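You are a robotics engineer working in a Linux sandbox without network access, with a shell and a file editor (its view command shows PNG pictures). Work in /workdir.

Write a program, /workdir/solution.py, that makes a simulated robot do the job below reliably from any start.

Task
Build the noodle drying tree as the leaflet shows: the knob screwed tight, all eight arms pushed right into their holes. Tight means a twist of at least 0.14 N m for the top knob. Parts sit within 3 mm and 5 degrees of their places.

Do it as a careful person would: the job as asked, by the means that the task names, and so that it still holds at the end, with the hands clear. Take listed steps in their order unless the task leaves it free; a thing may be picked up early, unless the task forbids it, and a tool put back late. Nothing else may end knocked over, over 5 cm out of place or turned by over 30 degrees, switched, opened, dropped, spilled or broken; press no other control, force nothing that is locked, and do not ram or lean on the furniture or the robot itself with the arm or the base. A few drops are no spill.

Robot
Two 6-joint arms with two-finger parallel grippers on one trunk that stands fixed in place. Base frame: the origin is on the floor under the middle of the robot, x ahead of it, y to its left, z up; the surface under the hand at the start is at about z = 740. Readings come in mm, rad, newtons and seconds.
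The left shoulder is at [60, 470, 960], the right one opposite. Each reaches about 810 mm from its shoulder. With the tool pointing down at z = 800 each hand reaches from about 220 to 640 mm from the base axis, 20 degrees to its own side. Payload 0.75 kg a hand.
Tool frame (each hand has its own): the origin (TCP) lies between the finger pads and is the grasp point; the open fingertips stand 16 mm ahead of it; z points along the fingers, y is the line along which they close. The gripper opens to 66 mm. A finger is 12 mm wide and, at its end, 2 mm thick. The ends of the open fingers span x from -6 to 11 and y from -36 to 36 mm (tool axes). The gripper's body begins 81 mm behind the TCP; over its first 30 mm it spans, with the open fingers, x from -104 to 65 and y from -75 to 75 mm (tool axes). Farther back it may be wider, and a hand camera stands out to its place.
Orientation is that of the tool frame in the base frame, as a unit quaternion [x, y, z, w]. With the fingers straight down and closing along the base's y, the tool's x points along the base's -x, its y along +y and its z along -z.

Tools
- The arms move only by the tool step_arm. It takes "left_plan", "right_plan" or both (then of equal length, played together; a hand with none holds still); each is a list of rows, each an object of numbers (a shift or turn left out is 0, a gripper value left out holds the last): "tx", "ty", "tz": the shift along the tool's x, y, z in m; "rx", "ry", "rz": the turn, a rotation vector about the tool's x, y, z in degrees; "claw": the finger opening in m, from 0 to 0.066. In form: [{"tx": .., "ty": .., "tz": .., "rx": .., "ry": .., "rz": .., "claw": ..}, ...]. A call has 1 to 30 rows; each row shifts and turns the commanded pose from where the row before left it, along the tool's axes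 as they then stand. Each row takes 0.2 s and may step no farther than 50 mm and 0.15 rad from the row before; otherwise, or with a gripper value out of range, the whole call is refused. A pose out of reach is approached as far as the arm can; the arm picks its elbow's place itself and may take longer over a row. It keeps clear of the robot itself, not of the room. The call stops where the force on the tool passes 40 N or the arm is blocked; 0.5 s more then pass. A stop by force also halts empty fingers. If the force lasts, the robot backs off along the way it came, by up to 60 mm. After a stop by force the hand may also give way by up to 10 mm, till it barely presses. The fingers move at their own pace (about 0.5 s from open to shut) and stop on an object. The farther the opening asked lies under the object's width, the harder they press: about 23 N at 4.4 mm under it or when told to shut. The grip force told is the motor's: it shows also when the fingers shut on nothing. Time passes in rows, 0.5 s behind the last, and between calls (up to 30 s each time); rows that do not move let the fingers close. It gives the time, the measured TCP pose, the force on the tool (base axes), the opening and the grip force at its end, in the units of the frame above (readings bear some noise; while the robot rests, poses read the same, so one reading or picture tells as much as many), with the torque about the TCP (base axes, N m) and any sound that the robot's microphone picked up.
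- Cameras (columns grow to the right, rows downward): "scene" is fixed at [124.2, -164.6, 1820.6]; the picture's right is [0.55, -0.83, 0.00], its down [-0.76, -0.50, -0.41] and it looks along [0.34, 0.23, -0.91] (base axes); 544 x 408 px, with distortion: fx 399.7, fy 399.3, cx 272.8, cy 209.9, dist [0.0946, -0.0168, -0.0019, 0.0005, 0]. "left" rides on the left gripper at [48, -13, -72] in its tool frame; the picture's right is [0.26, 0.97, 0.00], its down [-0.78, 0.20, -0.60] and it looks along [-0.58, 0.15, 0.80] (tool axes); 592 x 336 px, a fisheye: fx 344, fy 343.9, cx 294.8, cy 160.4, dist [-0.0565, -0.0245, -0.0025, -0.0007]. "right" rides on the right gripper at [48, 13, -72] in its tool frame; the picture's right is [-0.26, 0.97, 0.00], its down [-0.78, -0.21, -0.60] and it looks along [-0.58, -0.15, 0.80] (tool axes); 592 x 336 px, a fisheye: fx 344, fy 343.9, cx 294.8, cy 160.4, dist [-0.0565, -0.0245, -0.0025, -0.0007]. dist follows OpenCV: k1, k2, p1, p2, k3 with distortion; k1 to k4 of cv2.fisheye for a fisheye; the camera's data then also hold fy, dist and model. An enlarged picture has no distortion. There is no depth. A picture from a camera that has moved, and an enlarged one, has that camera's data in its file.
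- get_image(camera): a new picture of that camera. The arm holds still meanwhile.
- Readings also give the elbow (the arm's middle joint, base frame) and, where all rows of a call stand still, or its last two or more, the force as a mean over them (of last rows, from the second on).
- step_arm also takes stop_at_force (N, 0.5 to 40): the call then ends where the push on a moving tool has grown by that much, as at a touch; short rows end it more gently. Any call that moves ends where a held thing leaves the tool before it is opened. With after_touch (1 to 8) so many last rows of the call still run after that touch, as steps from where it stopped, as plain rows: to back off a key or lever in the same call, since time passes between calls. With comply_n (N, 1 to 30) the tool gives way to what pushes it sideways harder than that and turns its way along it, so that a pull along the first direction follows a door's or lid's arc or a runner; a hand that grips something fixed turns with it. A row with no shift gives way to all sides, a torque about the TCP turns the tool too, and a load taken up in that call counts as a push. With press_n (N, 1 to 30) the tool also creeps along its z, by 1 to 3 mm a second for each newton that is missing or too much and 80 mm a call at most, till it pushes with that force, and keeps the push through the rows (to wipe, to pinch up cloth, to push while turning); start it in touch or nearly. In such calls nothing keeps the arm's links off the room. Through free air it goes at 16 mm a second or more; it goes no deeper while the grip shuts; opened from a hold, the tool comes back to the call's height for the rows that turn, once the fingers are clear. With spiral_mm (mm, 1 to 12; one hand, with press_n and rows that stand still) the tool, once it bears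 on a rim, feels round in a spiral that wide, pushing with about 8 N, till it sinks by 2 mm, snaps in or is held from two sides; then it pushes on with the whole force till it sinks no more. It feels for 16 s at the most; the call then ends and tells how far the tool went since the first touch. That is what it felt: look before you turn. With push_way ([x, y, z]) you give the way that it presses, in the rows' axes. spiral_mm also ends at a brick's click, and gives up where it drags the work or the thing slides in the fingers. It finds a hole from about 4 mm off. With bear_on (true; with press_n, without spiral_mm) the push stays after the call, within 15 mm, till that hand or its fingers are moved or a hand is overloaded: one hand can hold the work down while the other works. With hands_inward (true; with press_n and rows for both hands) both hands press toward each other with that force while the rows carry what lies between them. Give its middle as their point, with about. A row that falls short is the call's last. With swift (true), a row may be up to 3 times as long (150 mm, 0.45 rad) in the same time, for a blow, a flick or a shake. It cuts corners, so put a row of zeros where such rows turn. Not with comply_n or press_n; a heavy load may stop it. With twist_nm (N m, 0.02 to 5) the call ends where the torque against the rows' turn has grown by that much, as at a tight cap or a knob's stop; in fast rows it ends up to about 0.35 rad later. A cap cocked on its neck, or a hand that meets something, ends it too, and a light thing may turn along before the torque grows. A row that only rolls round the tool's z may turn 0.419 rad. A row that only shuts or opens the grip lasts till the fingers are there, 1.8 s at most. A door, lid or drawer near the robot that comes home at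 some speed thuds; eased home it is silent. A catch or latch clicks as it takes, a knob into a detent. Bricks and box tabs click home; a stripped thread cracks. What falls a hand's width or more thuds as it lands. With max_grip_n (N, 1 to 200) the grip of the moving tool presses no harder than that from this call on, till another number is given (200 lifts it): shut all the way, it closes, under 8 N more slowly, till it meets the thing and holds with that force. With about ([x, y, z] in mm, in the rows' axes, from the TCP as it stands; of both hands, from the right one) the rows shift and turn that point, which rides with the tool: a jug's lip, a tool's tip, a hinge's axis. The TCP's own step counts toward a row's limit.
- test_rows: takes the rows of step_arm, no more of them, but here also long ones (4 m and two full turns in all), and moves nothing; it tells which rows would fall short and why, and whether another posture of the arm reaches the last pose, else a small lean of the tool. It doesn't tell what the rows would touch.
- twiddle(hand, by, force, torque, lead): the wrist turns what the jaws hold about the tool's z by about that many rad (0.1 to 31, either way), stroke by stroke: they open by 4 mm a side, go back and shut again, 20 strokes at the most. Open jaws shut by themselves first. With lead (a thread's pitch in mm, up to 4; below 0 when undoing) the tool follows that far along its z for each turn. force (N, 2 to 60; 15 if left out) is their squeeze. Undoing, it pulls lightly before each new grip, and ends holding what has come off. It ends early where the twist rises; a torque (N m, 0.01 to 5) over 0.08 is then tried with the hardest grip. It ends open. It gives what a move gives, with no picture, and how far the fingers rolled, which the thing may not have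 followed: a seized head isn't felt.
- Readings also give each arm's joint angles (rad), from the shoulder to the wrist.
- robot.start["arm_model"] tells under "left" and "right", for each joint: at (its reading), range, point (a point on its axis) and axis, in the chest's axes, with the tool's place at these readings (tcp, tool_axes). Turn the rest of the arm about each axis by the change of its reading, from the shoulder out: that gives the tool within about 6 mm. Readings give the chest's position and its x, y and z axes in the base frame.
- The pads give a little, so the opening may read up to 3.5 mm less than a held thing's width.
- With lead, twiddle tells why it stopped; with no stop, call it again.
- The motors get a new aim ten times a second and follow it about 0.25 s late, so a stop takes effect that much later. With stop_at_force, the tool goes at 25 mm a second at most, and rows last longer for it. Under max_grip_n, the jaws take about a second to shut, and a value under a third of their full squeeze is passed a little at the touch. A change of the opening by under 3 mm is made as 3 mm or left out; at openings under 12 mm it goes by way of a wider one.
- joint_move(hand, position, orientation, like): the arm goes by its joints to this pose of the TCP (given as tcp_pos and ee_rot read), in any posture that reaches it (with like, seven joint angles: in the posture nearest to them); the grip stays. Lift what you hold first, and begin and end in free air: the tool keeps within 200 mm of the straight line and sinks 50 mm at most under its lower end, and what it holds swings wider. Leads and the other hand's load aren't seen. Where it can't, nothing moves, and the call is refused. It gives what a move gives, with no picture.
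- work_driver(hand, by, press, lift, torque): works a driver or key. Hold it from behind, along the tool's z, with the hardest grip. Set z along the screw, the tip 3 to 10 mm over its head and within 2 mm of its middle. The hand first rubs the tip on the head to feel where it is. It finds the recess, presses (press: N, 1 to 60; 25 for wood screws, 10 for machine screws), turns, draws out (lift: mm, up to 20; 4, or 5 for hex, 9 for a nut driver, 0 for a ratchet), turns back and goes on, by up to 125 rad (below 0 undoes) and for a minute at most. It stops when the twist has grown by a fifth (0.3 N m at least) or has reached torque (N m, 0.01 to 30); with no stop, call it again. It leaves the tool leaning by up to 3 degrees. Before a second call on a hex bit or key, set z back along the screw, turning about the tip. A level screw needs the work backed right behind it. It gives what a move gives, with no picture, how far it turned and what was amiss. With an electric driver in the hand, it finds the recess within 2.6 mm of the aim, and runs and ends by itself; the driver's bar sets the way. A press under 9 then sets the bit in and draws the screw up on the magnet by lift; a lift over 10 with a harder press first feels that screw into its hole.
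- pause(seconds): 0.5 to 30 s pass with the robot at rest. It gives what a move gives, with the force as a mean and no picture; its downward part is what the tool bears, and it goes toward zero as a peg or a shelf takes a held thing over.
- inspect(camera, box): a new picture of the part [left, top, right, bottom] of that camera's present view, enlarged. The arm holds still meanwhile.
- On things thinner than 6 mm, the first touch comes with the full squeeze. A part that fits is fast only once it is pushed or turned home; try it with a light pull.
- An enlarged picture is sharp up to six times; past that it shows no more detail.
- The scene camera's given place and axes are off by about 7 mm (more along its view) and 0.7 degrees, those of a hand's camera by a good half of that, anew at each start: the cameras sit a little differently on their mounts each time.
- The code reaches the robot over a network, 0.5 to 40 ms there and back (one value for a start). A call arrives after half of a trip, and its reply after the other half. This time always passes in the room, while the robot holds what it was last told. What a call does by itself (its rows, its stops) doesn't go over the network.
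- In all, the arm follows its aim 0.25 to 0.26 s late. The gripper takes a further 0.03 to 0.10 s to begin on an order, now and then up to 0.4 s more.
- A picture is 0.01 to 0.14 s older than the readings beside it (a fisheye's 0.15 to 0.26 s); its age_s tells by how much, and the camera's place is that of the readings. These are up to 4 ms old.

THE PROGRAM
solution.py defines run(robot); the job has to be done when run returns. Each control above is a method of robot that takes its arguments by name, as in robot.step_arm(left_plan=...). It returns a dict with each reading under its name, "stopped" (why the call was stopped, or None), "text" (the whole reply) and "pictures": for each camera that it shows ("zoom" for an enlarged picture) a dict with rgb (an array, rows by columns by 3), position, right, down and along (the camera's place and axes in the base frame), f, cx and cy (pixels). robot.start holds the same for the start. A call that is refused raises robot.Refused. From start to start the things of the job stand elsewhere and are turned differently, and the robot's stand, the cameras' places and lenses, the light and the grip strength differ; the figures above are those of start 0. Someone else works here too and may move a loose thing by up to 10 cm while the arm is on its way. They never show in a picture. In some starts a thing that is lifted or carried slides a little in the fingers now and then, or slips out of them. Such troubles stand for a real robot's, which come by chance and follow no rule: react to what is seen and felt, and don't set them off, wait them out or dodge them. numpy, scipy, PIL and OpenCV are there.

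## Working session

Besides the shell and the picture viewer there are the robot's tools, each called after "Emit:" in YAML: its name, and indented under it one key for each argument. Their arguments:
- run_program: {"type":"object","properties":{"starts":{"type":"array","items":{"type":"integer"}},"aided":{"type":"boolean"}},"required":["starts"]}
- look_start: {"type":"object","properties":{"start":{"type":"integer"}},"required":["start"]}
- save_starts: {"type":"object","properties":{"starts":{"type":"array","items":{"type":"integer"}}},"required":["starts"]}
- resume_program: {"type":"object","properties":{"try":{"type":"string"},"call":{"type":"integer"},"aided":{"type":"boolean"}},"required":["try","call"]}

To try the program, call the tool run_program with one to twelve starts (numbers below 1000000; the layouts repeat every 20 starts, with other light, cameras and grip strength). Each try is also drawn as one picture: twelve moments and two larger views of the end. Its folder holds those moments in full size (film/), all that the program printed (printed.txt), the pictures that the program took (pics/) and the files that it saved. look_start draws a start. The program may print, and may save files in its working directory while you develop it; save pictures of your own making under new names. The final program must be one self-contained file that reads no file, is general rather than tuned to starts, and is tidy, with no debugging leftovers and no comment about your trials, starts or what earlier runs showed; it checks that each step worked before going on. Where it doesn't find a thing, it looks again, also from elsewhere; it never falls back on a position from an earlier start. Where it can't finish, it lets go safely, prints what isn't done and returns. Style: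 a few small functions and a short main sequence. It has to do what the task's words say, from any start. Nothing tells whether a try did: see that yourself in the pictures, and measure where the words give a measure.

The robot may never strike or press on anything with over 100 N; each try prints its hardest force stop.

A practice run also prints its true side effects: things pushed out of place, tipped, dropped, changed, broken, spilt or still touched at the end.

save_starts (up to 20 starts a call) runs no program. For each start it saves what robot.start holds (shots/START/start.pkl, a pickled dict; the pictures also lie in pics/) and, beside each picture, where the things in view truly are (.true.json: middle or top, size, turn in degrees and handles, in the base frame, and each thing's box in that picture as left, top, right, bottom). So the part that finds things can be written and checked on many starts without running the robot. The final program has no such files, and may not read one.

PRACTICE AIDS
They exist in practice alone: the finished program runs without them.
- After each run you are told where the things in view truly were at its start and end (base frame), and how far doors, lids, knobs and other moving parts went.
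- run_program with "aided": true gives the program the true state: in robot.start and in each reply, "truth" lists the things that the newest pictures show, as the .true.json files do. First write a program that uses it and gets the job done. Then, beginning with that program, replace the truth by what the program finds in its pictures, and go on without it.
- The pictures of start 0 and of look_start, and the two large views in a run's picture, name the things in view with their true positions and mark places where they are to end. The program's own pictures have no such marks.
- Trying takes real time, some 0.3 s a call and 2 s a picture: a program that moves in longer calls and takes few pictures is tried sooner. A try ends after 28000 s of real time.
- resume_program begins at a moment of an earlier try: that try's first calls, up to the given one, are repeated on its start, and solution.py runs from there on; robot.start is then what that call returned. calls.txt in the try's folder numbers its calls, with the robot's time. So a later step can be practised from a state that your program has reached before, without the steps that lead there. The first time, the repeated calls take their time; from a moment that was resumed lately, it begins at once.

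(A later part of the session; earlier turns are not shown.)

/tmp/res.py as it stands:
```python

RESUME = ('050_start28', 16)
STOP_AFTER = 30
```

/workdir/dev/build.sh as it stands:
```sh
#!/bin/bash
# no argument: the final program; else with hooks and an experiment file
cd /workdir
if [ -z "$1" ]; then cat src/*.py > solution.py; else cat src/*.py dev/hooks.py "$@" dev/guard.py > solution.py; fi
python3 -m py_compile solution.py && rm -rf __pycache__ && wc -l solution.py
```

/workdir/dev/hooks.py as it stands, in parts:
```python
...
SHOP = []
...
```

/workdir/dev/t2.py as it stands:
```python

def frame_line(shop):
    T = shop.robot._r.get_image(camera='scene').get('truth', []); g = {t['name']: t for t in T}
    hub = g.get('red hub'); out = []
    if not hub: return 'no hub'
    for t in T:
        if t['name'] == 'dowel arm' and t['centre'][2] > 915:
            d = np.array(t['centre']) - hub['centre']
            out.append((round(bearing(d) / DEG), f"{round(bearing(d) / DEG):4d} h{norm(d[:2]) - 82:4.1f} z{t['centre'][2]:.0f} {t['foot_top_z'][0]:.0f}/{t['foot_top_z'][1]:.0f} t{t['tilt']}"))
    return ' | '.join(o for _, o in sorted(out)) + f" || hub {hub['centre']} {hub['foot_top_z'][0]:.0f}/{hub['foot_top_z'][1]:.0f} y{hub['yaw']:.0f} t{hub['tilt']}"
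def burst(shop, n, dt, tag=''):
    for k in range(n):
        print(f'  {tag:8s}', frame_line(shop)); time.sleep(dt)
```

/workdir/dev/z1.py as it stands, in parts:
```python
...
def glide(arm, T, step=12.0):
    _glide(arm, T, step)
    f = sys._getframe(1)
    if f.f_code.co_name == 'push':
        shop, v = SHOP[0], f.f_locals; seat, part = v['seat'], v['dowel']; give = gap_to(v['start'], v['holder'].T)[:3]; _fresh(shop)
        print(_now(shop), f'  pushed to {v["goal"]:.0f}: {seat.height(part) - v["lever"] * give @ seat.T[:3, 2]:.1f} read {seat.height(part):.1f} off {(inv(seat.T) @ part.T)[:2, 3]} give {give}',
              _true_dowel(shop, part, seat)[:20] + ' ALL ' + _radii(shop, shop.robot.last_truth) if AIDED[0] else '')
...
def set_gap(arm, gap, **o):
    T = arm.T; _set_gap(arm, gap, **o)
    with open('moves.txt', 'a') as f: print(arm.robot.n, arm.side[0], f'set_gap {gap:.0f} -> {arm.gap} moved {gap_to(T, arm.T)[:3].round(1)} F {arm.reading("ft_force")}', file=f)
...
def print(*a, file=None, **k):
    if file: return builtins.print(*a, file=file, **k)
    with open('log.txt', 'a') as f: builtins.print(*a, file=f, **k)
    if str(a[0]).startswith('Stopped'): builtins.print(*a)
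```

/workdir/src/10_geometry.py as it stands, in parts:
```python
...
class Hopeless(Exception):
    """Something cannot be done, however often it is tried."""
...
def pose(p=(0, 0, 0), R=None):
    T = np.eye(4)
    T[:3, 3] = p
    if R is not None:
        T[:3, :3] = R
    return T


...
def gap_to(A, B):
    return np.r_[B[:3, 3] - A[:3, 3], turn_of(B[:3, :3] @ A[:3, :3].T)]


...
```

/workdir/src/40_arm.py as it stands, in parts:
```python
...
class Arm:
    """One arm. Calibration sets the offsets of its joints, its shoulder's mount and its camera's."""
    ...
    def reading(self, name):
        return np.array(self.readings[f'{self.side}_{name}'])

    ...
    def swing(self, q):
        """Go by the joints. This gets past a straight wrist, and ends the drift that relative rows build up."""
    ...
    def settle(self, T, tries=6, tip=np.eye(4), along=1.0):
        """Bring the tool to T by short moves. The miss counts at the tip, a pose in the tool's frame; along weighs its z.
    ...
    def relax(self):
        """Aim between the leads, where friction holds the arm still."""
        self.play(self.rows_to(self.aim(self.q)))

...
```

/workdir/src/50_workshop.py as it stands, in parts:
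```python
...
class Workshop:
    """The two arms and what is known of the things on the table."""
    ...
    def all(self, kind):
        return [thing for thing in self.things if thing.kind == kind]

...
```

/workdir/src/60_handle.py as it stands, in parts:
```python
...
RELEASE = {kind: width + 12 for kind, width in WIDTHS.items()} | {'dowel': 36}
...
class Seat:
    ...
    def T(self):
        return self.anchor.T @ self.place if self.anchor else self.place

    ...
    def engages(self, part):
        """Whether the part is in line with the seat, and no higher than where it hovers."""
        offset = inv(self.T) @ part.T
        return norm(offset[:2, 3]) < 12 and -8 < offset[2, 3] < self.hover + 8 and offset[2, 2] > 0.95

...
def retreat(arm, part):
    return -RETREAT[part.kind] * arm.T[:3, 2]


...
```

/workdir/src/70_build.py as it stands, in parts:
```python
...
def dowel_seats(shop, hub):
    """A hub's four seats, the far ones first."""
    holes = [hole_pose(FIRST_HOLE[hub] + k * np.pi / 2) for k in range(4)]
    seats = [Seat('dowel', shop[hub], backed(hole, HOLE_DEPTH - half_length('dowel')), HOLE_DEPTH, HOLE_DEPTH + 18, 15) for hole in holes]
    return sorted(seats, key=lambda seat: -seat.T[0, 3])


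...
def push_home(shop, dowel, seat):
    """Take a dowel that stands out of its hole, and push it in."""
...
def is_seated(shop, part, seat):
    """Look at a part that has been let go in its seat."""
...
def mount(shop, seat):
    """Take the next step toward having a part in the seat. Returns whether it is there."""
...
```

```bash
cd /workdir; cut -c1-215 runs/060_start28/log.txt | tail -n +6
```

```text
       fit sight base 0.78 d [0.39 0.82 0.35] [-0.    0.   -0.06] | dowel 0.86 d [-1.76 -0.77  1.74] [ 0.09 -0.11  0.22]
[1370 t2471 c4]   come up knob left lean 48 h 11
       fit steadying post 0.00 d [-0.93  1.49 -0.31] [ 0. -0.  0.] | knob 0.27 d [-0.93  1.49 -0.31] [0. 0. 0.]
[1391 t2504 c4]   pushed to 9: 8.9 read 9.1 off [-1.09  0.1 ] give [-0.51  0.19  0.09] TRUE h 10.0 dz 1.0 h ALL d-90:0.0 d-3:0.2 d178:0.1 r-138:10.0 r-48:1.5 r43:-1.3 r134:0.8
[1392 t2507 c4]   pushed to -3: -1.6 read -2.2 off [-0.78  0.73] give [ 0.39  0.6  -0.11] TRUE h -0.6 dz 0.0 h ALL d-90:0.0 d-3:0.2 d177:0.1 r-137:-0.6 r-46:0.8 r44:0.0 r134:0.8
  holding  -137 h-0.6 z948 944/953 t1 |  -46 h 0.8 z944 935/954 t18 |   44 h 0.0 z944 935/954 t108 |  134 h 0.8 z945 935/954 t36 || hub [371.0, -75.0, 948.0] 935/960 y89 t0
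  open dow -137 h 0.1 z945 938/953 t3 |  -46 h 2.2 z944 934/954 t18 |   44 h 0.0 z945 935/954 t108 |  134 h 0.8 z945 935/955 t36 || hub [370.0, -75.0, 948.0] 936/960 y89 t0
  open dow -137 h 0.1 z945 938/953 t3 |  -46 h 2.2 z944 934/954 t18 |   44 h 0.0 z945 935/954 t108 |  134 h 0.8 z945 935/955 t36 || hub [370.0, -75.0, 948.0] 936/960 y89 t0
  open dow -137 h 0.1 z945 938/953 t3 |  -46 h 2.2 z944 934/954 t18 |   44 h 0.0 z945 935/954 t108 |  134 h 0.8 z945 935/955 t36 || hub [370.0, -75.0, 948.0] 936/960 y89 t0
  away     -136 h 2.2 z946 938/953 t2 |  -47 h 3.6 z945 936/954 t18 |   44 h-1.4 z945 937/954 t108 |  135 h 2.1 z945 936/955 t36 || hub [370.0, -75.0, 948.0] 936/960 y89 t0
  away     -136 h 2.2 z946 938/953 t2 |  -47 h 3.6 z945 936/954 t18 |   44 h-1.4 z945 937/954 t108 |  135 h 2.1 z945 936/955 t36 || hub [370.0, -75.0, 948.0] 936/960 y89 t0
  holding  -136 h 2.2 z945 936/953 t3 |  -46 h 3.6 z944 933/954 t18 |   44 h 0.0 z945 936/954 t108 |  135 h 2.9 z945 934/955 t36 || hub [370.0, -76.0, 948.0] 936/960 y89 t0
  open kno -138 h 4.4 z944 936/953 t4 |  -48 h 5.8 z947 939/954 t20 |   44 h 0.0 z947 939/954 t109 |  136 h 5.7 z944 934/955 t37 || hub [369.0, -76.0, 948.0] 936/960 y89 t0
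  open kno -138 h 4.4 z944 935/953 t4 |  -48 h 5.8 z942 931/954 t19 |   44 h 0.0 z946 937/954 t110 |  136 h 5.7 z944 933/955 t36 || hub [369.0, -76.0, 948.0] 936/960 y89 t0
  open kno -137 h 5.0 z944 934/953 t4 |  -47 h 6.5 z943 932/954 t19 |   44 h 0.0 z946 937/954 t109 |  136 h 5.7 z943 932/954 t36 || hub [369.0, -76.0, 948.0] 936/960 y89 t0
  away       45 h-0.7 z945 936/954 t108 || hub [369.0, -76.0, 948.0] 936/960 y89 t0
  away       45 h-0.7 z945 936/954 t108 || hub [369.0, -76.0, 948.0] 936/960 y89 t0
       fit see_in_hub base 0.65 d [0.18 1.2  0.1 ] [0.   0.   0.08] | dowel 0.14 d [ 1.48  0.21 -0.02] [ 0.13 -0.1   1.26]
       fit see_in_hub base 0.67 d [0.29 2.08 0.31] [ 0.   -0.    0.16] | dowel 0.17 d [ 2.78 -0.16  6.59] [-3.35  3.68  2.14]
Trying again: the dowel or the tree is not seen where it should be.
     at counted>mount>is_seated>see_in_hub>measure>measure
       fit locate_base base 0.66 d [0.13 0.59 0.37] [-0.05 -0.53 -0.18]
[1416 t2546 c6] base [376.55 -74.91 756.37] z[-0.  0.  1.] yaw 88.4  | TRUE base [369.0, -76.0, 756.0] y-1.0 t0 [740.0, 772.0]
[1416 t2546 c6] sweep [ 316.03 -130.82  740.  ]
[1453 t2604 c10] locate dowel None 
[1466 t2633 c14] locate dowel [ 572.83 -217.59  745.47] z[-0.99  0.1   0.  ] yaw 84.1 
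Trying again: no hand can take the dowel.
     at counted>mount>fetch>pick>choose_hand
       fit locate_base base 0.62 d [ 0.64  1.69 -0.66] [-0.31 -0.11  0.17]
[1471 t2656 c23] base [376.54 -75.39 756.91] z[-0.  0.  1.] yaw 88.5  | TRUE base [369.0, -76.0, 756.0] y-1.0 t0 [740.0, 772.0]
       fit locate dowel 0.58 d [-0.54  0.32 -0.17] [ 0.02  0.25 -0.12]
[1475 t2662 c23] locate dowel [ 572.29 -217.26  745.3 ] z[-0.99  0.11  0.  ] yaw 83.9 
Trying again: no hand can take the dowel.
     at counted>mount>fetch>pick>choose_hand
       fit locate_base base 0.66 d [-0.11  0.11 -0.33] [-0.21 -0.33 -0.04]
[1479 t2677 c32] base [376.44 -75.29 756.58] z[-0.  0.  1.] yaw 88.4  | TRUE base [369.0, -76.0, 756.0] y-1.0 t0 [740.0, 772.0]
       fit locate dowel 0.16 d [-0.43 -0.76 -0.05] [ 0.01  0.07 -3.46]
       fit locate dowel 0.73 d [-0.29  0.59 -0.  ] [0.   0.02 0.01]
[1487 t2689 c33] locate dowel [ 572.   -216.67  745.3 ] z[-0.99  0.11  0.  ] yaw 84.0 
Trying again: no hand can take the dowel.
     at counted>mount>fetch>pick>choose_hand
       fit locate_base base 0.67 d [0.04 0.04 0.06] [-0.11 -0.5  -0.02]
[1491 t2705 c42] base [376.48 -75.25 756.64] z[-0.  0.  1.] yaw 88.4  | TRUE base [369.0, -76.0, 756.0] y-1.0 t0 [740.0, 772.0]
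       fit locate dowel 0.25 d [-0.09 -0.29 -0.04] [ 0.01  0.05 -0.36]
       fit locate dowel 0.82 d [-0.26 -0.44  0.07] [-0.   -0.    0.02]
[1499 t2717 c42] locate dowel [ 571.74 -217.12  745.36] z[-0.99  0.1  -0.  ] yaw 84.0 
Trying again: no hand can take the dowel.
     at counted>mount>fetch>pick>choose_hand
       fit locate_base base 0.67 d [-0.02 -0.07 -0.  ] [-0.14 -0.5   0.02]
[1503 t2733 c51] base [376.46 -75.32 756.64] z[-0.  0.  1.] yaw 88.4  | TRUE base [369.0, -76.0, 756.0] y-1.0 t0 [740.0, 772.0]
       fit locate dowel 0.26 d [-0.35  0.1   0.03] [-0.   -0.04 -0.85]
       fit locate dowel 0.74 d [ 0.17 -0.19 -0.03] [0.01 0.12 0.27]
[1511 t2745 c51] locate dowel [ 571.91 -217.3   745.34] z[-0.99  0.1   0.  ] yaw 84.2 
Trying again: no hand can take the dowel.
     at counted>mount>fetch>pick>choose_hand
       fit locate_base base 0.64 d [0.03 0.41 0.02] [-0.17 -0.34  0.03]
[1515 t2761 c60] base [376.49 -74.91 756.66] z[-0.  0.  1.] yaw 88.5  | TRUE base [369.0, -76.0, 756.0] y-1.0 t0 [740.0, 772.0]
       fit locate dowel 0.23 d [-0.67 -0.18 -0.01] [-0.   -0.   -0.44]
       fit locate dowel 0.70 d [-0.4   0.34  0.02] [ 0.    0.01 -0.26]
[1523 t2774 c61] locate dowel [ 571.52 -216.97  745.36] z[-0.99  0.1   0.  ] yaw 84.0 
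Trying again: no hand can take the dowel.
     at counted>mount>fetch>pick>choose_hand
       fit locate_base base 0.65 d [ 0.25 -0.2  -0.13] [-0.18 -0.46 -0.04]
[1527 t2790 c70] base [376.73 -75.11 756.52] z[-0.  0.  1.] yaw 88.4  | TRUE base [369.0, -76.0, 756.0] y-1.0 t0 [740.0, 772.0]
       fit locate dowel 0.20 d [ 0.27 -0.56 -0.08] [0.01 0.11 0.79]
       fit locate dowel 0.54 d [-0.33 -0.13  0.02] [-0.03 -0.3  -0.96]
[1535 t2802 c71] locate dowel [ 571.19 -217.1   745.39] z[-0.99  0.12 -0.  ] yaw 83.0 
Trying again: no hand can take the dowel.
     at counted>mount>fetch>pick>choose_hand
       fit locate_base base 0.67 d [-0.14 -0.01  0.09] [-0.11 -0.49  0.01]
[1539 t2818 c80] base [376.6  -75.12 756.61] z[-0.  0.  1.] yaw 88.4  | TRUE base [369.0, -76.0, 756.0] y-1.0 t0 [740.0, 772.0]
       fit locate dowel 0.56 d [ 1.07 -0.49 -0.27] [0.04 0.41 1.11]
[1543 t2824 c81] locate dowel [ 572.26 -217.59  745.12] z[-0.99  0.1   0.  ] yaw 84.1 
Trying again: no hand can take the dowel.
     at counted>mount>fetch>pick>choose_hand
       fit locate_base base 0.65 d [-0.08  0.18  0.  ] [-0.09 -0.43  0.  ]
[1547 t2839 c90] base [376.52 -74.94 756.61] z[-0.  0.  1.] yaw 88.5  | TRUE base [369.0, -76.0, 756.0] y-1.0 t0 [740.0, 772.0]
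       fit locate dowel 0.23 d [-0.34 -0.17 -0.01] [ 0.    0.   -0.14]
       fit locate dowel 0.79 d [-0.68  0.39  0.08] [-0.   -0.   -0.23]
[1555 t2852 c90] locate dowel [ 571.58 -217.2   745.2 ] z[-0.99  0.11 -0.  ] yaw 83.9 
Trying again: no hand can take the dowel.
     at counted>mount>fetch>pick>choose_hand
       fit locate_base base 0.64 d [ 0.03 -0.45 -0.1 ] [-0.2  -0.41 -0.01]
[1559 t2868 c100] base [376.55 -75.39 756.52] z[-0.  0.  1.] yaw 88.4  | TRUE base [369.0, -76.0, 756.0] y-1.0 t0 [740.0, 772.0]
       fit locate dowel 0.88 d [ 0.18 -0.17  0.  ] [-0.   -0.01  0.01]
[1563 t2874 c100] locate dowel [ 571.77 -217.37  745.2 ] z[-0.99  0.11 -0.  ] yaw 83.9 
Trying again: no hand can take the dowel.
     at counted>mount>fetch>pick>choose_hand
       fit locate_base base 0.66 d [-0.05 -0.04 -0.08] [-0.16 -0.38  0.02]
[1567 t2889 c109] base [376.5  -75.43 756.44] z[-0.  0.  1.] yaw 88.5  | TRUE base [369.0, -76.0, 756.0] y-1.0 t0 [740.0, 772.0]
       fit locate dowel 0.25 d [-0.   -0.06  0.  ] [-0.   -0.01  0.1 ]
       fit locate dowel 0.71 d [-0.08  0.28  0.04] [-0.   -0.02  0.05]
[1575 t2902 c110] locate dowel [ 571.69 -217.09  745.25] z[-0.99  0.11 -0.  ] yaw 84.0 
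Trying again: no hand can take the dowel.
     at counted>mount>fetch>pick>choose_hand
       fit locate_base base 0.67 d [0.1  0.25 0.01] [-0.12 -0.48 -0.02]
[1579 t2918 c120] base [376.59 -75.18 756.45] z[-0.  0.  1.] yaw 88.4  | TRUE base [369.0, -76.0, 756.0] y-1.0 t0 [740.0, 772.0]
       fit locate dowel 0.26 d [-0.19 -0.2   0.03] [-0.01 -0.05 -0.2 ]
       fit locate dowel 0.71 d [-0.54 -0.08  0.07] [-0.01 -0.08 -0.19]
[1587 t2931 c121] locate dowel [ 571.15 -217.17  745.32] z[-0.99  0.11 -0.  ] yaw 83.8 
Trying again: no hand can take the dowel.
     at counted>mount>fetch>pick>choose_hand
       fit locate_base base 0.64 d [ 0.04 -0.09  0.04] [-0.16 -0.41  0.01]
[1591 t2948 c131] base [376.63 -75.27 756.49] z[-0.  0.  1.] yaw 88.5  | TRUE base [369.0, -76.0, 756.0] y-1.0 t0 [740.0, 772.0]
       fit locate dowel 0.17 d [-0.01  0.15  0.07] [-0.01 -0.1   0.27]
       fit locate dowel 0.73 d [ 0.53  0.39 -0.03] [0.01 0.08 0.35]
[1599 t2960 c131] locate dowel [ 571.68 -216.78  745.29] z[-0.99  0.1   0.  ] yaw 84.1 
Trying again: no hand can take the dowel.
     at counted>mount>fetch>pick>choose_hand
       fit locate_base base 0.64 d [-0.02  0.34 -0.07] [-0.05 -0.37 -0.01]
[1603 t2977 c141] base [376.6  -74.93 756.42] z[-0.  0.  1.] yaw 88.5  | TRUE base [369.0, -76.0, 756.0] y-1.0 t0 [740.0, 772.0]
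Stopped: it did not work out in many tries. Not done: post, long sleeve, dark hub, short sleeve, red hub, washer, knob, arm, arm, arm, arm, arm, arm, arm, arm, last check of the arms.
```

```bash
cd /workdir; cat /tmp/dry.txt | grep -v "   spot" | cut -c1-260; cat > /tmp/ed5.py <<'EOF'
import sys; sys.path.insert(0,'dev'); from sub import sub
sub('70', '''        yield
    finally:
        arm.settle(T, 3)
''', '''        arm.play([{}] * 8, press_n=5, push_way=(-arm.T[2, :3]).tolist(), bear_on=True)
        yield
    finally:
        arm.swing(arm.q)
''')
EOF
python3 /tmp/ed5.py
cat > /tmp/x.py <<'EOF'

def let_go(arm, part, **o):
    burst(SHOP[0], 1, 0.0, 'holding')
    if part.kind == 'knob': print('  holder', gap_to(arm.gripped, arm.T)[:3])
    else: arm.relax()
    arm.set_gap(RELEASE[part.kind], **o)
    burst(SHOP[0], 2, 0.04, 'open ' + part.kind[:3])
    arm.glide(pose(retreat(arm, part)) @ arm.T, 8)
    burst(SHOP[0], 1, 0.04, 'away')
_play2 = Arm.play
def play(arm, rows, **o):
    if o.get('bear_on'): arm.gripped = arm.T; burst(SHOP[0], 1, 0, 'gripped')
    _play2(arm, rows, **o)
    if o.get('bear_on'): print('  pressed', gap_to(arm.gripped, arm.T)[:3], arm.reading('ft_force'), arm.gap); burst(SHOP[0], 1, 0, 'pressed')
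Arm.play = play
def build(shop):
    seats = dowel_seats(shop, 'red hub')
    shop.step_no = shop.skip
    for _ in range(3): mount(shop, seats[-1])
    for seat in seats + seats[:2]:
        dowel = next(t for t in shop.all('dowel') if seat.engages(t))
        is_seated(shop, dowel, seat)
        try: push_home(shop, dowel, seat)
        except Trouble as t: print('trouble', t)
    raise Hopeless('enough')
    yield
_build = build
def run(robot):
    try: list(_build(Workshop(robot)))
    except (Trouble, Hopeless) as t: print('Stopped', t)
EOF
dev/build.sh dev/z1.py /tmp/res.py dev/t2.py /tmp/x.py
```

```text
8: cpu 59 moves 550 looks 199 swings 248 lpo rpo llo lda lsh lre lwa lkn rkn rdo (48/-16) rdo ldo (48/66) rdo (48/-16) rdo (48/-16) rdo ldo (48/66) rdo (48/-16) rdo ldo (48/66) rdo (48/-46) (48/-16) (48/-16) (48/-16) (48/66) (48/-16) (48/-16) (48/66) (48/-16) 
0: cpu 58 moves 510 looks 174 swings 221 lpo lpo llo lda lsh lre lwa lkn rdo (48/49) rdo ldo (48/-11) rdo (48/49) rdo (48/49) rdo ldo (48/-11) rdo (48/-56) rdo ldo (48/-11) rdo (48/-56) (48/-11) (48/-11) (48/49) (48/-11) (48/-11) (48/-11) (48/-11) last: ['done
   1x !Trying again: no hand can take the dowel.
   1x !  at mount>push_home>choose_hand
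   1x !!Hopeless('stop')
1: cpu 66 moves 566 looks 200 swings 254 lpo lkn lpo llo lda lsh lre lwa lkn rdo ldo (48/-8) rdo (48/-63) rdo ldo (48/-8) rdo (48/-63) rdo (48/-63) rdo ldo (48/-8) rdo (48/-63) rdo ldo (48/7) (48/-8) (48/-8) (48/-8) (48/-63) (48/-8) (48/-8) (48/-8) (48/-8) las
3: cpu 55 moves 532 looks 193 swings 238 lpo lpo llo lda lsh lre lwa lkn rdo (48/62) ldo (48/34) rdo (48/-43) rdo (48/-58) rdo ldo (48/34) rdo (48/62) rdo ldo (48/34) rdo (48/-58) (48/34) (48/34) (48/62) (48/34) (48/34) (48/-58) (48/34) (48/34) last: ['done la
4: cpu 60 moves 539 looks 193 swings 246 lpo lpo llo lda lsh lre lwa lkn ldo (48/-29) rdo (48/59) rdo ldo (48/-29) rdo (48/-61) rdo (48/59) rdo ldo (48/-29) rdo (48/-61) rdo (48/59) (48/31) (48/-61) (48/-29) (48/-29) (48/-29) (48/-29) (48/59) (48/-29) last: ['
   1x !clear left -0.2 in ['push_home', 'push_in', 'push', 'glide']
   1x !clear left -0.2 in ['push_home', 'push_in', 'let_go', 'glide']
5: cpu 54 moves 550 looks 198 swings 253 lpo rpo llo lda lsh lre lwa lkn rkn rdo (48/-22) rdo ldo (48/48) rdo (48/-22) rdo (48/-22) rdo (48/-22) rdo (48/-22) rdo ldo (48/48) rdo (48/-22) (48/-22) (48/48) (48/-22) (48/-22) (48/-22) (48/-22) (48/48) (48/-22) las
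6: cpu 71 moves 542 looks 194 swings 242 lpo lpo llo lda lsh lre lwa lkn ldo (48/-14) rdo (48/-54) rdo ldo (48/-14) rdo (48/-54) rdo (48/-54) rdo ldo (48/-14) rdo (48/-54) rdo ldo (48/-14) (48/16) (48/-14) (48/-14) (48/-14) (48/-14) (48/-14) (48/-54) (48/-14) 
7: cpu 55 moves 557 looks 198 swings 260 lpo rpo llo lda lsh lre lwa lkn rkn rdo (48/39) rdo ldo (48/60) rdo (48/-36) rdo (48/-36) rdo (48/39) rdo (48/39) rdo ldo (48/60) rdo (48/39) (48/-36) (48/60) (48/39) (48/39) (48/60) (48/-36) (48/60) (48/39) last: ['don
10: cpu 58 moves 540 looks 194 swings 242 lpo lpo llo lda lsh lre lwa lkn rdo ldo (48/-22) rdo (48/-56) rdo ldo (48/-22) rdo (48/-56) rdo (48/-56) rdo ldo (48/-22) rdo (48/-56) rdo (48/-56) (48/24) (48/-56) (48/-22) (48/-22) (48/-22) (48/24) (48/-56) (48/-22) 
16: cpu 60 moves 559 looks 199 swings 258 lpo lpo llo lda lsh lre lwa lkn lkn rdo (48/51) rdo ldo (48/-29) rdo (48/-55) rdo (48/51) rdo ldo (48/-29) rdo (48/-55) rdo ldo (48/-29) rdo (48/-55) (48/32) (48/-29) (48/51) (48/-29) (48/32) (48/-55) (48/-29) (48/51) 
18: cpu 102 moves 538 looks 193 swings 244 lpo lpo llo lda lsh lre lwa lkn rdo (48/53) rdo ldo (48/-30) rdo (48/-53) rdo (48/53) rdo (48/53) rdo (48/-53) rdo ldo (48/-30) rdo (48/-53) (48/30) (48/-30) (48/53) (48/-30) (48/30) (48/-53) (48/-30) (48/53) last: ['
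2: cpu 55 moves 551 looks 198 swings 253 lpo rpo llo lda lsh lre lwa lkn rkn rdo (48/-32) rdo ldo (48/61) rdo (48/-32) rdo (48/-32) rdo (48/-32) rdo (48/-32) rdo ldo (48/61) rdo (48/-32) (48/-32) (48/61) (48/-32) (48/44) (48/-32) (48/-32) (48/61) (48/-32) last
9: cpu 61 moves 537 looks 193 swings 244 lpo lpo llo lda lsh lre lwa lkn rdo (48/54) rdo (48/54) rdo ldo (48/40) rdo (48/-52) rdo (48/54) rdo ldo (48/40) rdo (48/-52) rdo (48/-52) (48/40) (48/-52) (48/40) (48/54) (48/40) (48/40) (48/54) (48/40) last: ['done la
11: cpu 66 moves 541 looks 193 swings 248 lpo lpo llo lda lsh lre lwa lkn rdo (48/51) rdo (48/51) rdo ldo (48/37) rdo (48/-55) rdo (48/51) rdo ldo (48/37) rdo (48/-55) rdo (48/51) (48/37) (48/-55) (48/37) (48/51) (48/37) (48/37) (48/51) (48/37) last: ['done la
12: cpu 60 moves 538 looks 193 swings 245 lpo lpo llo lda lsh lre lwa lkn rdo (48/51) rdo (48/51) rdo ldo (48/28) rdo (48/-54) rdo (48/51) rdo ldo (48/28) rdo (48/-54) rdo (48/51) (48/28) (48/-54) (48/28) (48/28) (48/28) (48/28) (48/51) (48/28) last: ['done la
13: cpu 61 moves 546 looks 194 swings 247 lpo lpo llo lda lsh lre lwa lkn rdo (48/-50) rdo (48/-50) rdo ldo (48/-28) rdo (48/-50) rdo (48/-50) rdo ldo (48/-28) rdo (48/-50) rdo ldo (48/-28) (48/32) (48/-50) (48/-28) (48/-50) (48/-28) (48/-28) (48/-50) (48/-28)
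   1x !clear left -0.3 in ['push_home', 'push_in', 'let_go', 'glide']
   1x !clear right -0.9 in ['__exit__', 'steadying', 'let_go', 'glide']
14: cpu 61 moves 547 looks 194 swings 249 lpo lpo llo lda lsh lre lwa lkn rdo (48/-54) rdo ldo (48/-30) rdo (48/-54) rdo (48/-54) rdo ldo (48/-30) rdo (48/-54) rdo ldo (48/-30) rdo (48/-54) (48/-30) (48/-30) (48/-54) (48/-30) (48/-30) (48/-54) (48/-30) (48/-54
   1x !clear left -0.8 in ['push_home', 'push_in', 'push', 'glide']
   1x !clear left -1.3 in ['push_home', 'push_in', 'let_go', 'glide']
   1x !clear right -1.9 in ['__exit__', 'steadying', 'let_go', 'glide']
15: cpu 61 moves 540 looks 193 swings 247 lpo lpo llo lda lsh lre lwa lkn rdo (48/56) rdo ldo (48/42) rdo (48/-50) rdo (48/56) rdo (48/56) rdo (48/56) rdo ldo (48/42) rdo (48/-50) (48/42) (48/42) (48/56) (48/42) (48/42) (48/-50) (48/42) (48/56) last: ['done la
17: cpu 74 moves 549 looks 195 swings 246 lpo lpo llo lda lsh lre lwa lkn rdo ldo (48/-12) rdo (48/-58) rdo ldo (48/-12) rdo (48/63) rdo (48/-58) rdo ldo (48/-12) rdo (48/-58) rdo ldo (48/-12) (48/-12) (48/-12) (48/-12) (48/47) (48/-12) (48/-12) (48/47) (48/-1
19: cpu 69 moves 553 looks 198 swings 255 lpo rpo llo lda lsh lre lwa lkn rkn rdo (48/43) rdo ldo (48/-60) rdo (48/43) rdo (48/28) rdo (48/43) rdo (48/43) rdo ldo (48/61) rdo (48/-32) (48/-32) (48/61) (48/43) (48/43) (48/28) (48/43) (48/-60) (48/43) last: ['do
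   1x !clear right -0.2 in ['push_home', 'push_in', 'push', 'glide']
   1x !clear right -0.2 in ['push_home', 'push_in', 'let_go', 'glide']
2252 solution.py
```

Emit:
resume_program:
  try: "050_start28"
  call: 1342
  aided: true

```text
start 28: the program ran to its end; ended at 2509 s after 65 calls; force stops 0; side effects: hw tree arm7 is still touched; picture: runs/061_start28/film.png
truly, at the start (base frame, mm): weighted tree base middle [488.0, -94.0, 756.0], turned -2.0 degrees; square post middle [494.0, 324.0, 765.0], turned -82.0 degrees; long sleeve middle [589.0, 242.0, 798.0], turned 173.0 degrees; dark hub middle [386.0, 245.0, 760.0], turned 158.0 degrees; short sleeve middle [593.0, 85.0, 768.0], turned -144.0 degrees; red hub middle [413.0, 141.0, 760.0], turned 156.0 degrees; thick washer middle [507.0, 193.0, 752.0], turned 90.0 degrees; dowel arm middle [532.0, -231.0, 762.0], turned -6.0 degrees; dowel arm middle [528.0, -266.0, 762.0], turned -6.0 degrees; dowel arm middle [525.0, -301.0, 762.0], turned -6.0 degrees; dowel arm middle [521.0, -336.0, 762.0], turned -6.0 degrees; dowel arm middle [517.0, -371.0, 762.0], turned -6.0 degrees; dowel arm middle [514.0, -405.0, 762.0], turned -6.0 degrees; dowel arm middle [510.0, -440.0, 762.0], turned -6.0 degrees; dowel arm middle [506.0, -475.0, 762.0], turned -6.0 degrees; top knob middle [449.0, 58.0, 762.0], turned 105.0 degrees
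truly, at the end (base frame, mm): weighted tree base middle [369.0, -76.0, 756.0], turned -1.0 degrees; long sleeve middle [370.0, -75.0, 822.0], turned -157.0 degrees; dark hub middle [370.0, -75.0, 884.0], turned 89.0 degrees; red hub middle [370.0, -75.0, 948.0], turned 89.0 degrees; thick washer middle [370.0, -75.0, 965.0], turned 126.0 degrees; dowel arm middle [452.0, -80.0, 881.0], turned -4.0 degrees; dowel arm middle [372.0, 7.0, 881.0], turned 88.0 degrees; dowel arm middle [370.0, -157.0, 881.0], turned 91.0 degrees; dowel arm middle [288.0, -71.0, 881.0], turned -3.0 degrees; dowel arm middle [429.0, -18.0, 945.0], turned -136.0 degrees; dowel arm middle [428.0, -135.0, 944.0], turned -46.0 degrees; dowel arm middle [312.0, -15.0, 945.0], turned 134.0 degrees; dowel arm middle [283.0, -154.0, 948.0], turned 42.0 degrees; top knob middle [370.0, -75.0, 984.0], turned 33.0 degrees; dowel board middle [519.0, -354.0, 751.0], turned -96.0 degrees; hub board middle [508.0, 210.0, 751.0], turned -82.0 degrees
Stopped the dowel did not go in
```

```bash
cd /workdir; cut -c1-205 runs/061_start28/log.txt | tail -n +6 | grep -v "fit see\|fit loc" | head -130
```

```text
       fit sight base 0.77 d [0.39 0.75 0.38] [-0.   0.  -0.2] | dowel 0.87 d [-2.01 -1.55  1.26] [-0.12  0.13  0.28]
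[1367 t2466 c4]   come up knob left lean 48 h 11
       fit steadying post 0.00 d [-0.98  1.57 -0.23] [ 0. -0.  0.] | knob 0.28 d [-0.98  1.57 -0.23] [-0. -0.  0.]
  gripped  -138 h38.3 z951 946/955 t1 |  -47 h 0.8 z946 939/954 t18 |   43 h 0.1 z945 936/954 t108 |  133 h 0.8 z945 936/955 t36 || hub [370.0, -76.0, 948.0] 936/960 y88 t0
  pressed [ 0.3  -2.08 -0.78] [ 12.7 -13.9  10.7] 28.6
  pressed  -139 h37.8 z951 946/955 t1 |  -47 h 0.8 z944 933/954 t17 |   44 h-0.7 z945 936/954 t107 |  133 h 1.5 z946 937/955 t36 || hub [371.0, -78.0, 948.0] 936/961 y88 t1
[1387 t2500 c4]   pushed to 9: 16.3 read 10.6 off [ 0.77 -1.31] give [ 5.29  4.2  -5.4 ] TRUE h 18.0 dz 0.0 h ALL d-89:-1.0 d-3:0.2 d88:0.1 d177:-0.9 r-139:18.0 r-47:2.2 r44:-1.4 r135:0.7
[1388 t2502 c4]   pushed to 4: 16.3 read 7.5 off [ 2.22 -0.54] give [ 8.44  6.16 -5.71] TRUE h 17.4 dz -1.0  ALL d-90:0.0 d-3:0.2 d88:-0.9 d178:0.1 r-140:17.4 r-47:0.8 r45:-0.7 r135:2.1
  holding  -138 h36.3 z948 938/958 t4 |  -46 h 0.8 z945 937/954 t18 |   44 h 0.0 z945 937/954 t108 |  134 h 1.5 z946 937/955 t36 || hub [371.0, -75.0, 948.0] 936/960 y89 t0
  holder [ 0.15 -0.62 -7.3 ]
  open kno -138 h35.5 z948 938/958 t4 |  -46 h 1.5 z944 935/954 t18 |   44 h 0.0 z945 936/954 t108 |  134 h 1.5 z945 935/955 t36 || hub [370.0, -75.0, 948.0] 936/960 y89 t0
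  open kno -138 h35.5 z948 938/958 t4 |  -46 h 1.5 z944 935/954 t18 |   44 h 0.0 z945 936/954 t108 |  134 h 1.5 z945 935/955 t36 || hub [370.0, -75.0, 948.0] 936/960 y89 t0
  away     -138 h35.5 z948 938/958 t4 |  -46 h 1.5 z944 935/954 t18 |   44 h 0.0 z945 936/954 t108 |  134 h 1.5 z945 935/955 t36 || hub [370.0, -75.0, 948.0] 936/960 y89 t0
Stopped the dowel did not go in
```

```bash
cd /workdir && ls && ls bak runs | tail -80 && wc -l src/* && cat dev/build.sh dev/res.sh
```

```text
bak
dev
pics
runs
shots
solution.py
src
start0
014_start4
015_start4
016_start4
017_start4
018_start4
019_start4
020_start4
021_start4
022_start4
023_start4
024_start4
025_start4
026_start4
027_start4
028_start4
029_start0
029_start1
029_start2
029_start3
029_start4
029_start5
029_start6
029_start7
029_start8
029_start9
030_start110
030_start111
030_start112
030_start113
030_start114
030_start115
030_start116
030_start117
030_start118
030_start119
031_start4
031_start7
032_start4
032_start7
033_start7
034_start7
035_start7
036_start7
037_start7
038_start7
039_start7
040_start12
040_start7
041_start7
042_start4
042_start7
043_start0
043_start1
043_start4
043_start7
044_start0
045_start0
046_start0
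047_start0
048_start0
049_start0
050_start22
050_start23
050_start25
050_start26
050_start28
050_start29
050_start30
050_start31
051_start28
052_start28
053_start28
054_start28
055_start28
056_start28
057_start28
058_start28
059_start28
060_start28
061_start28
  246 src/10_geometry.py
  110 src/20_parts.py
  189 src/30_vision.py
  210 src/40_arm.py
  234 src/50_workshop.py
  209 src/55_search.py
   78 src/57_survey.py
  293 src/60_handle.py
  414 src/70_build.py
 1983 total
#!/bin/bash
# no argument: the final program; else with hooks and an experiment file
cd /workdir
if [ -z "$1" ]; then cat src/*.py > solution.py; else cat src/*.py dev/hooks.py "$@" dev/guard.py > solution.py; fi
python3 -m py_compile solution.py && rm -rf __pycache__ && wc -l solution.py
#!/bin/bash
# dev/res.sh RUN CHECKPOINT [STOP_AFTER]: builds the dev program resuming there and prints the call number
cd /workdir
if [ -z "$1" ]; then echo "" > /tmp/res.py; else
case $2 in c*) C="'$2'";; *) C=$2;; esac
printf "\nRESUME = ('$1', $C)\nSTOP_AFTER = ${3:-99}\n" > /tmp/res.py
grep -h "CHECKPOINT $2 " runs/$1/log.txt; fi
dev/build.sh dev/z1.py /tmp/res.py
```

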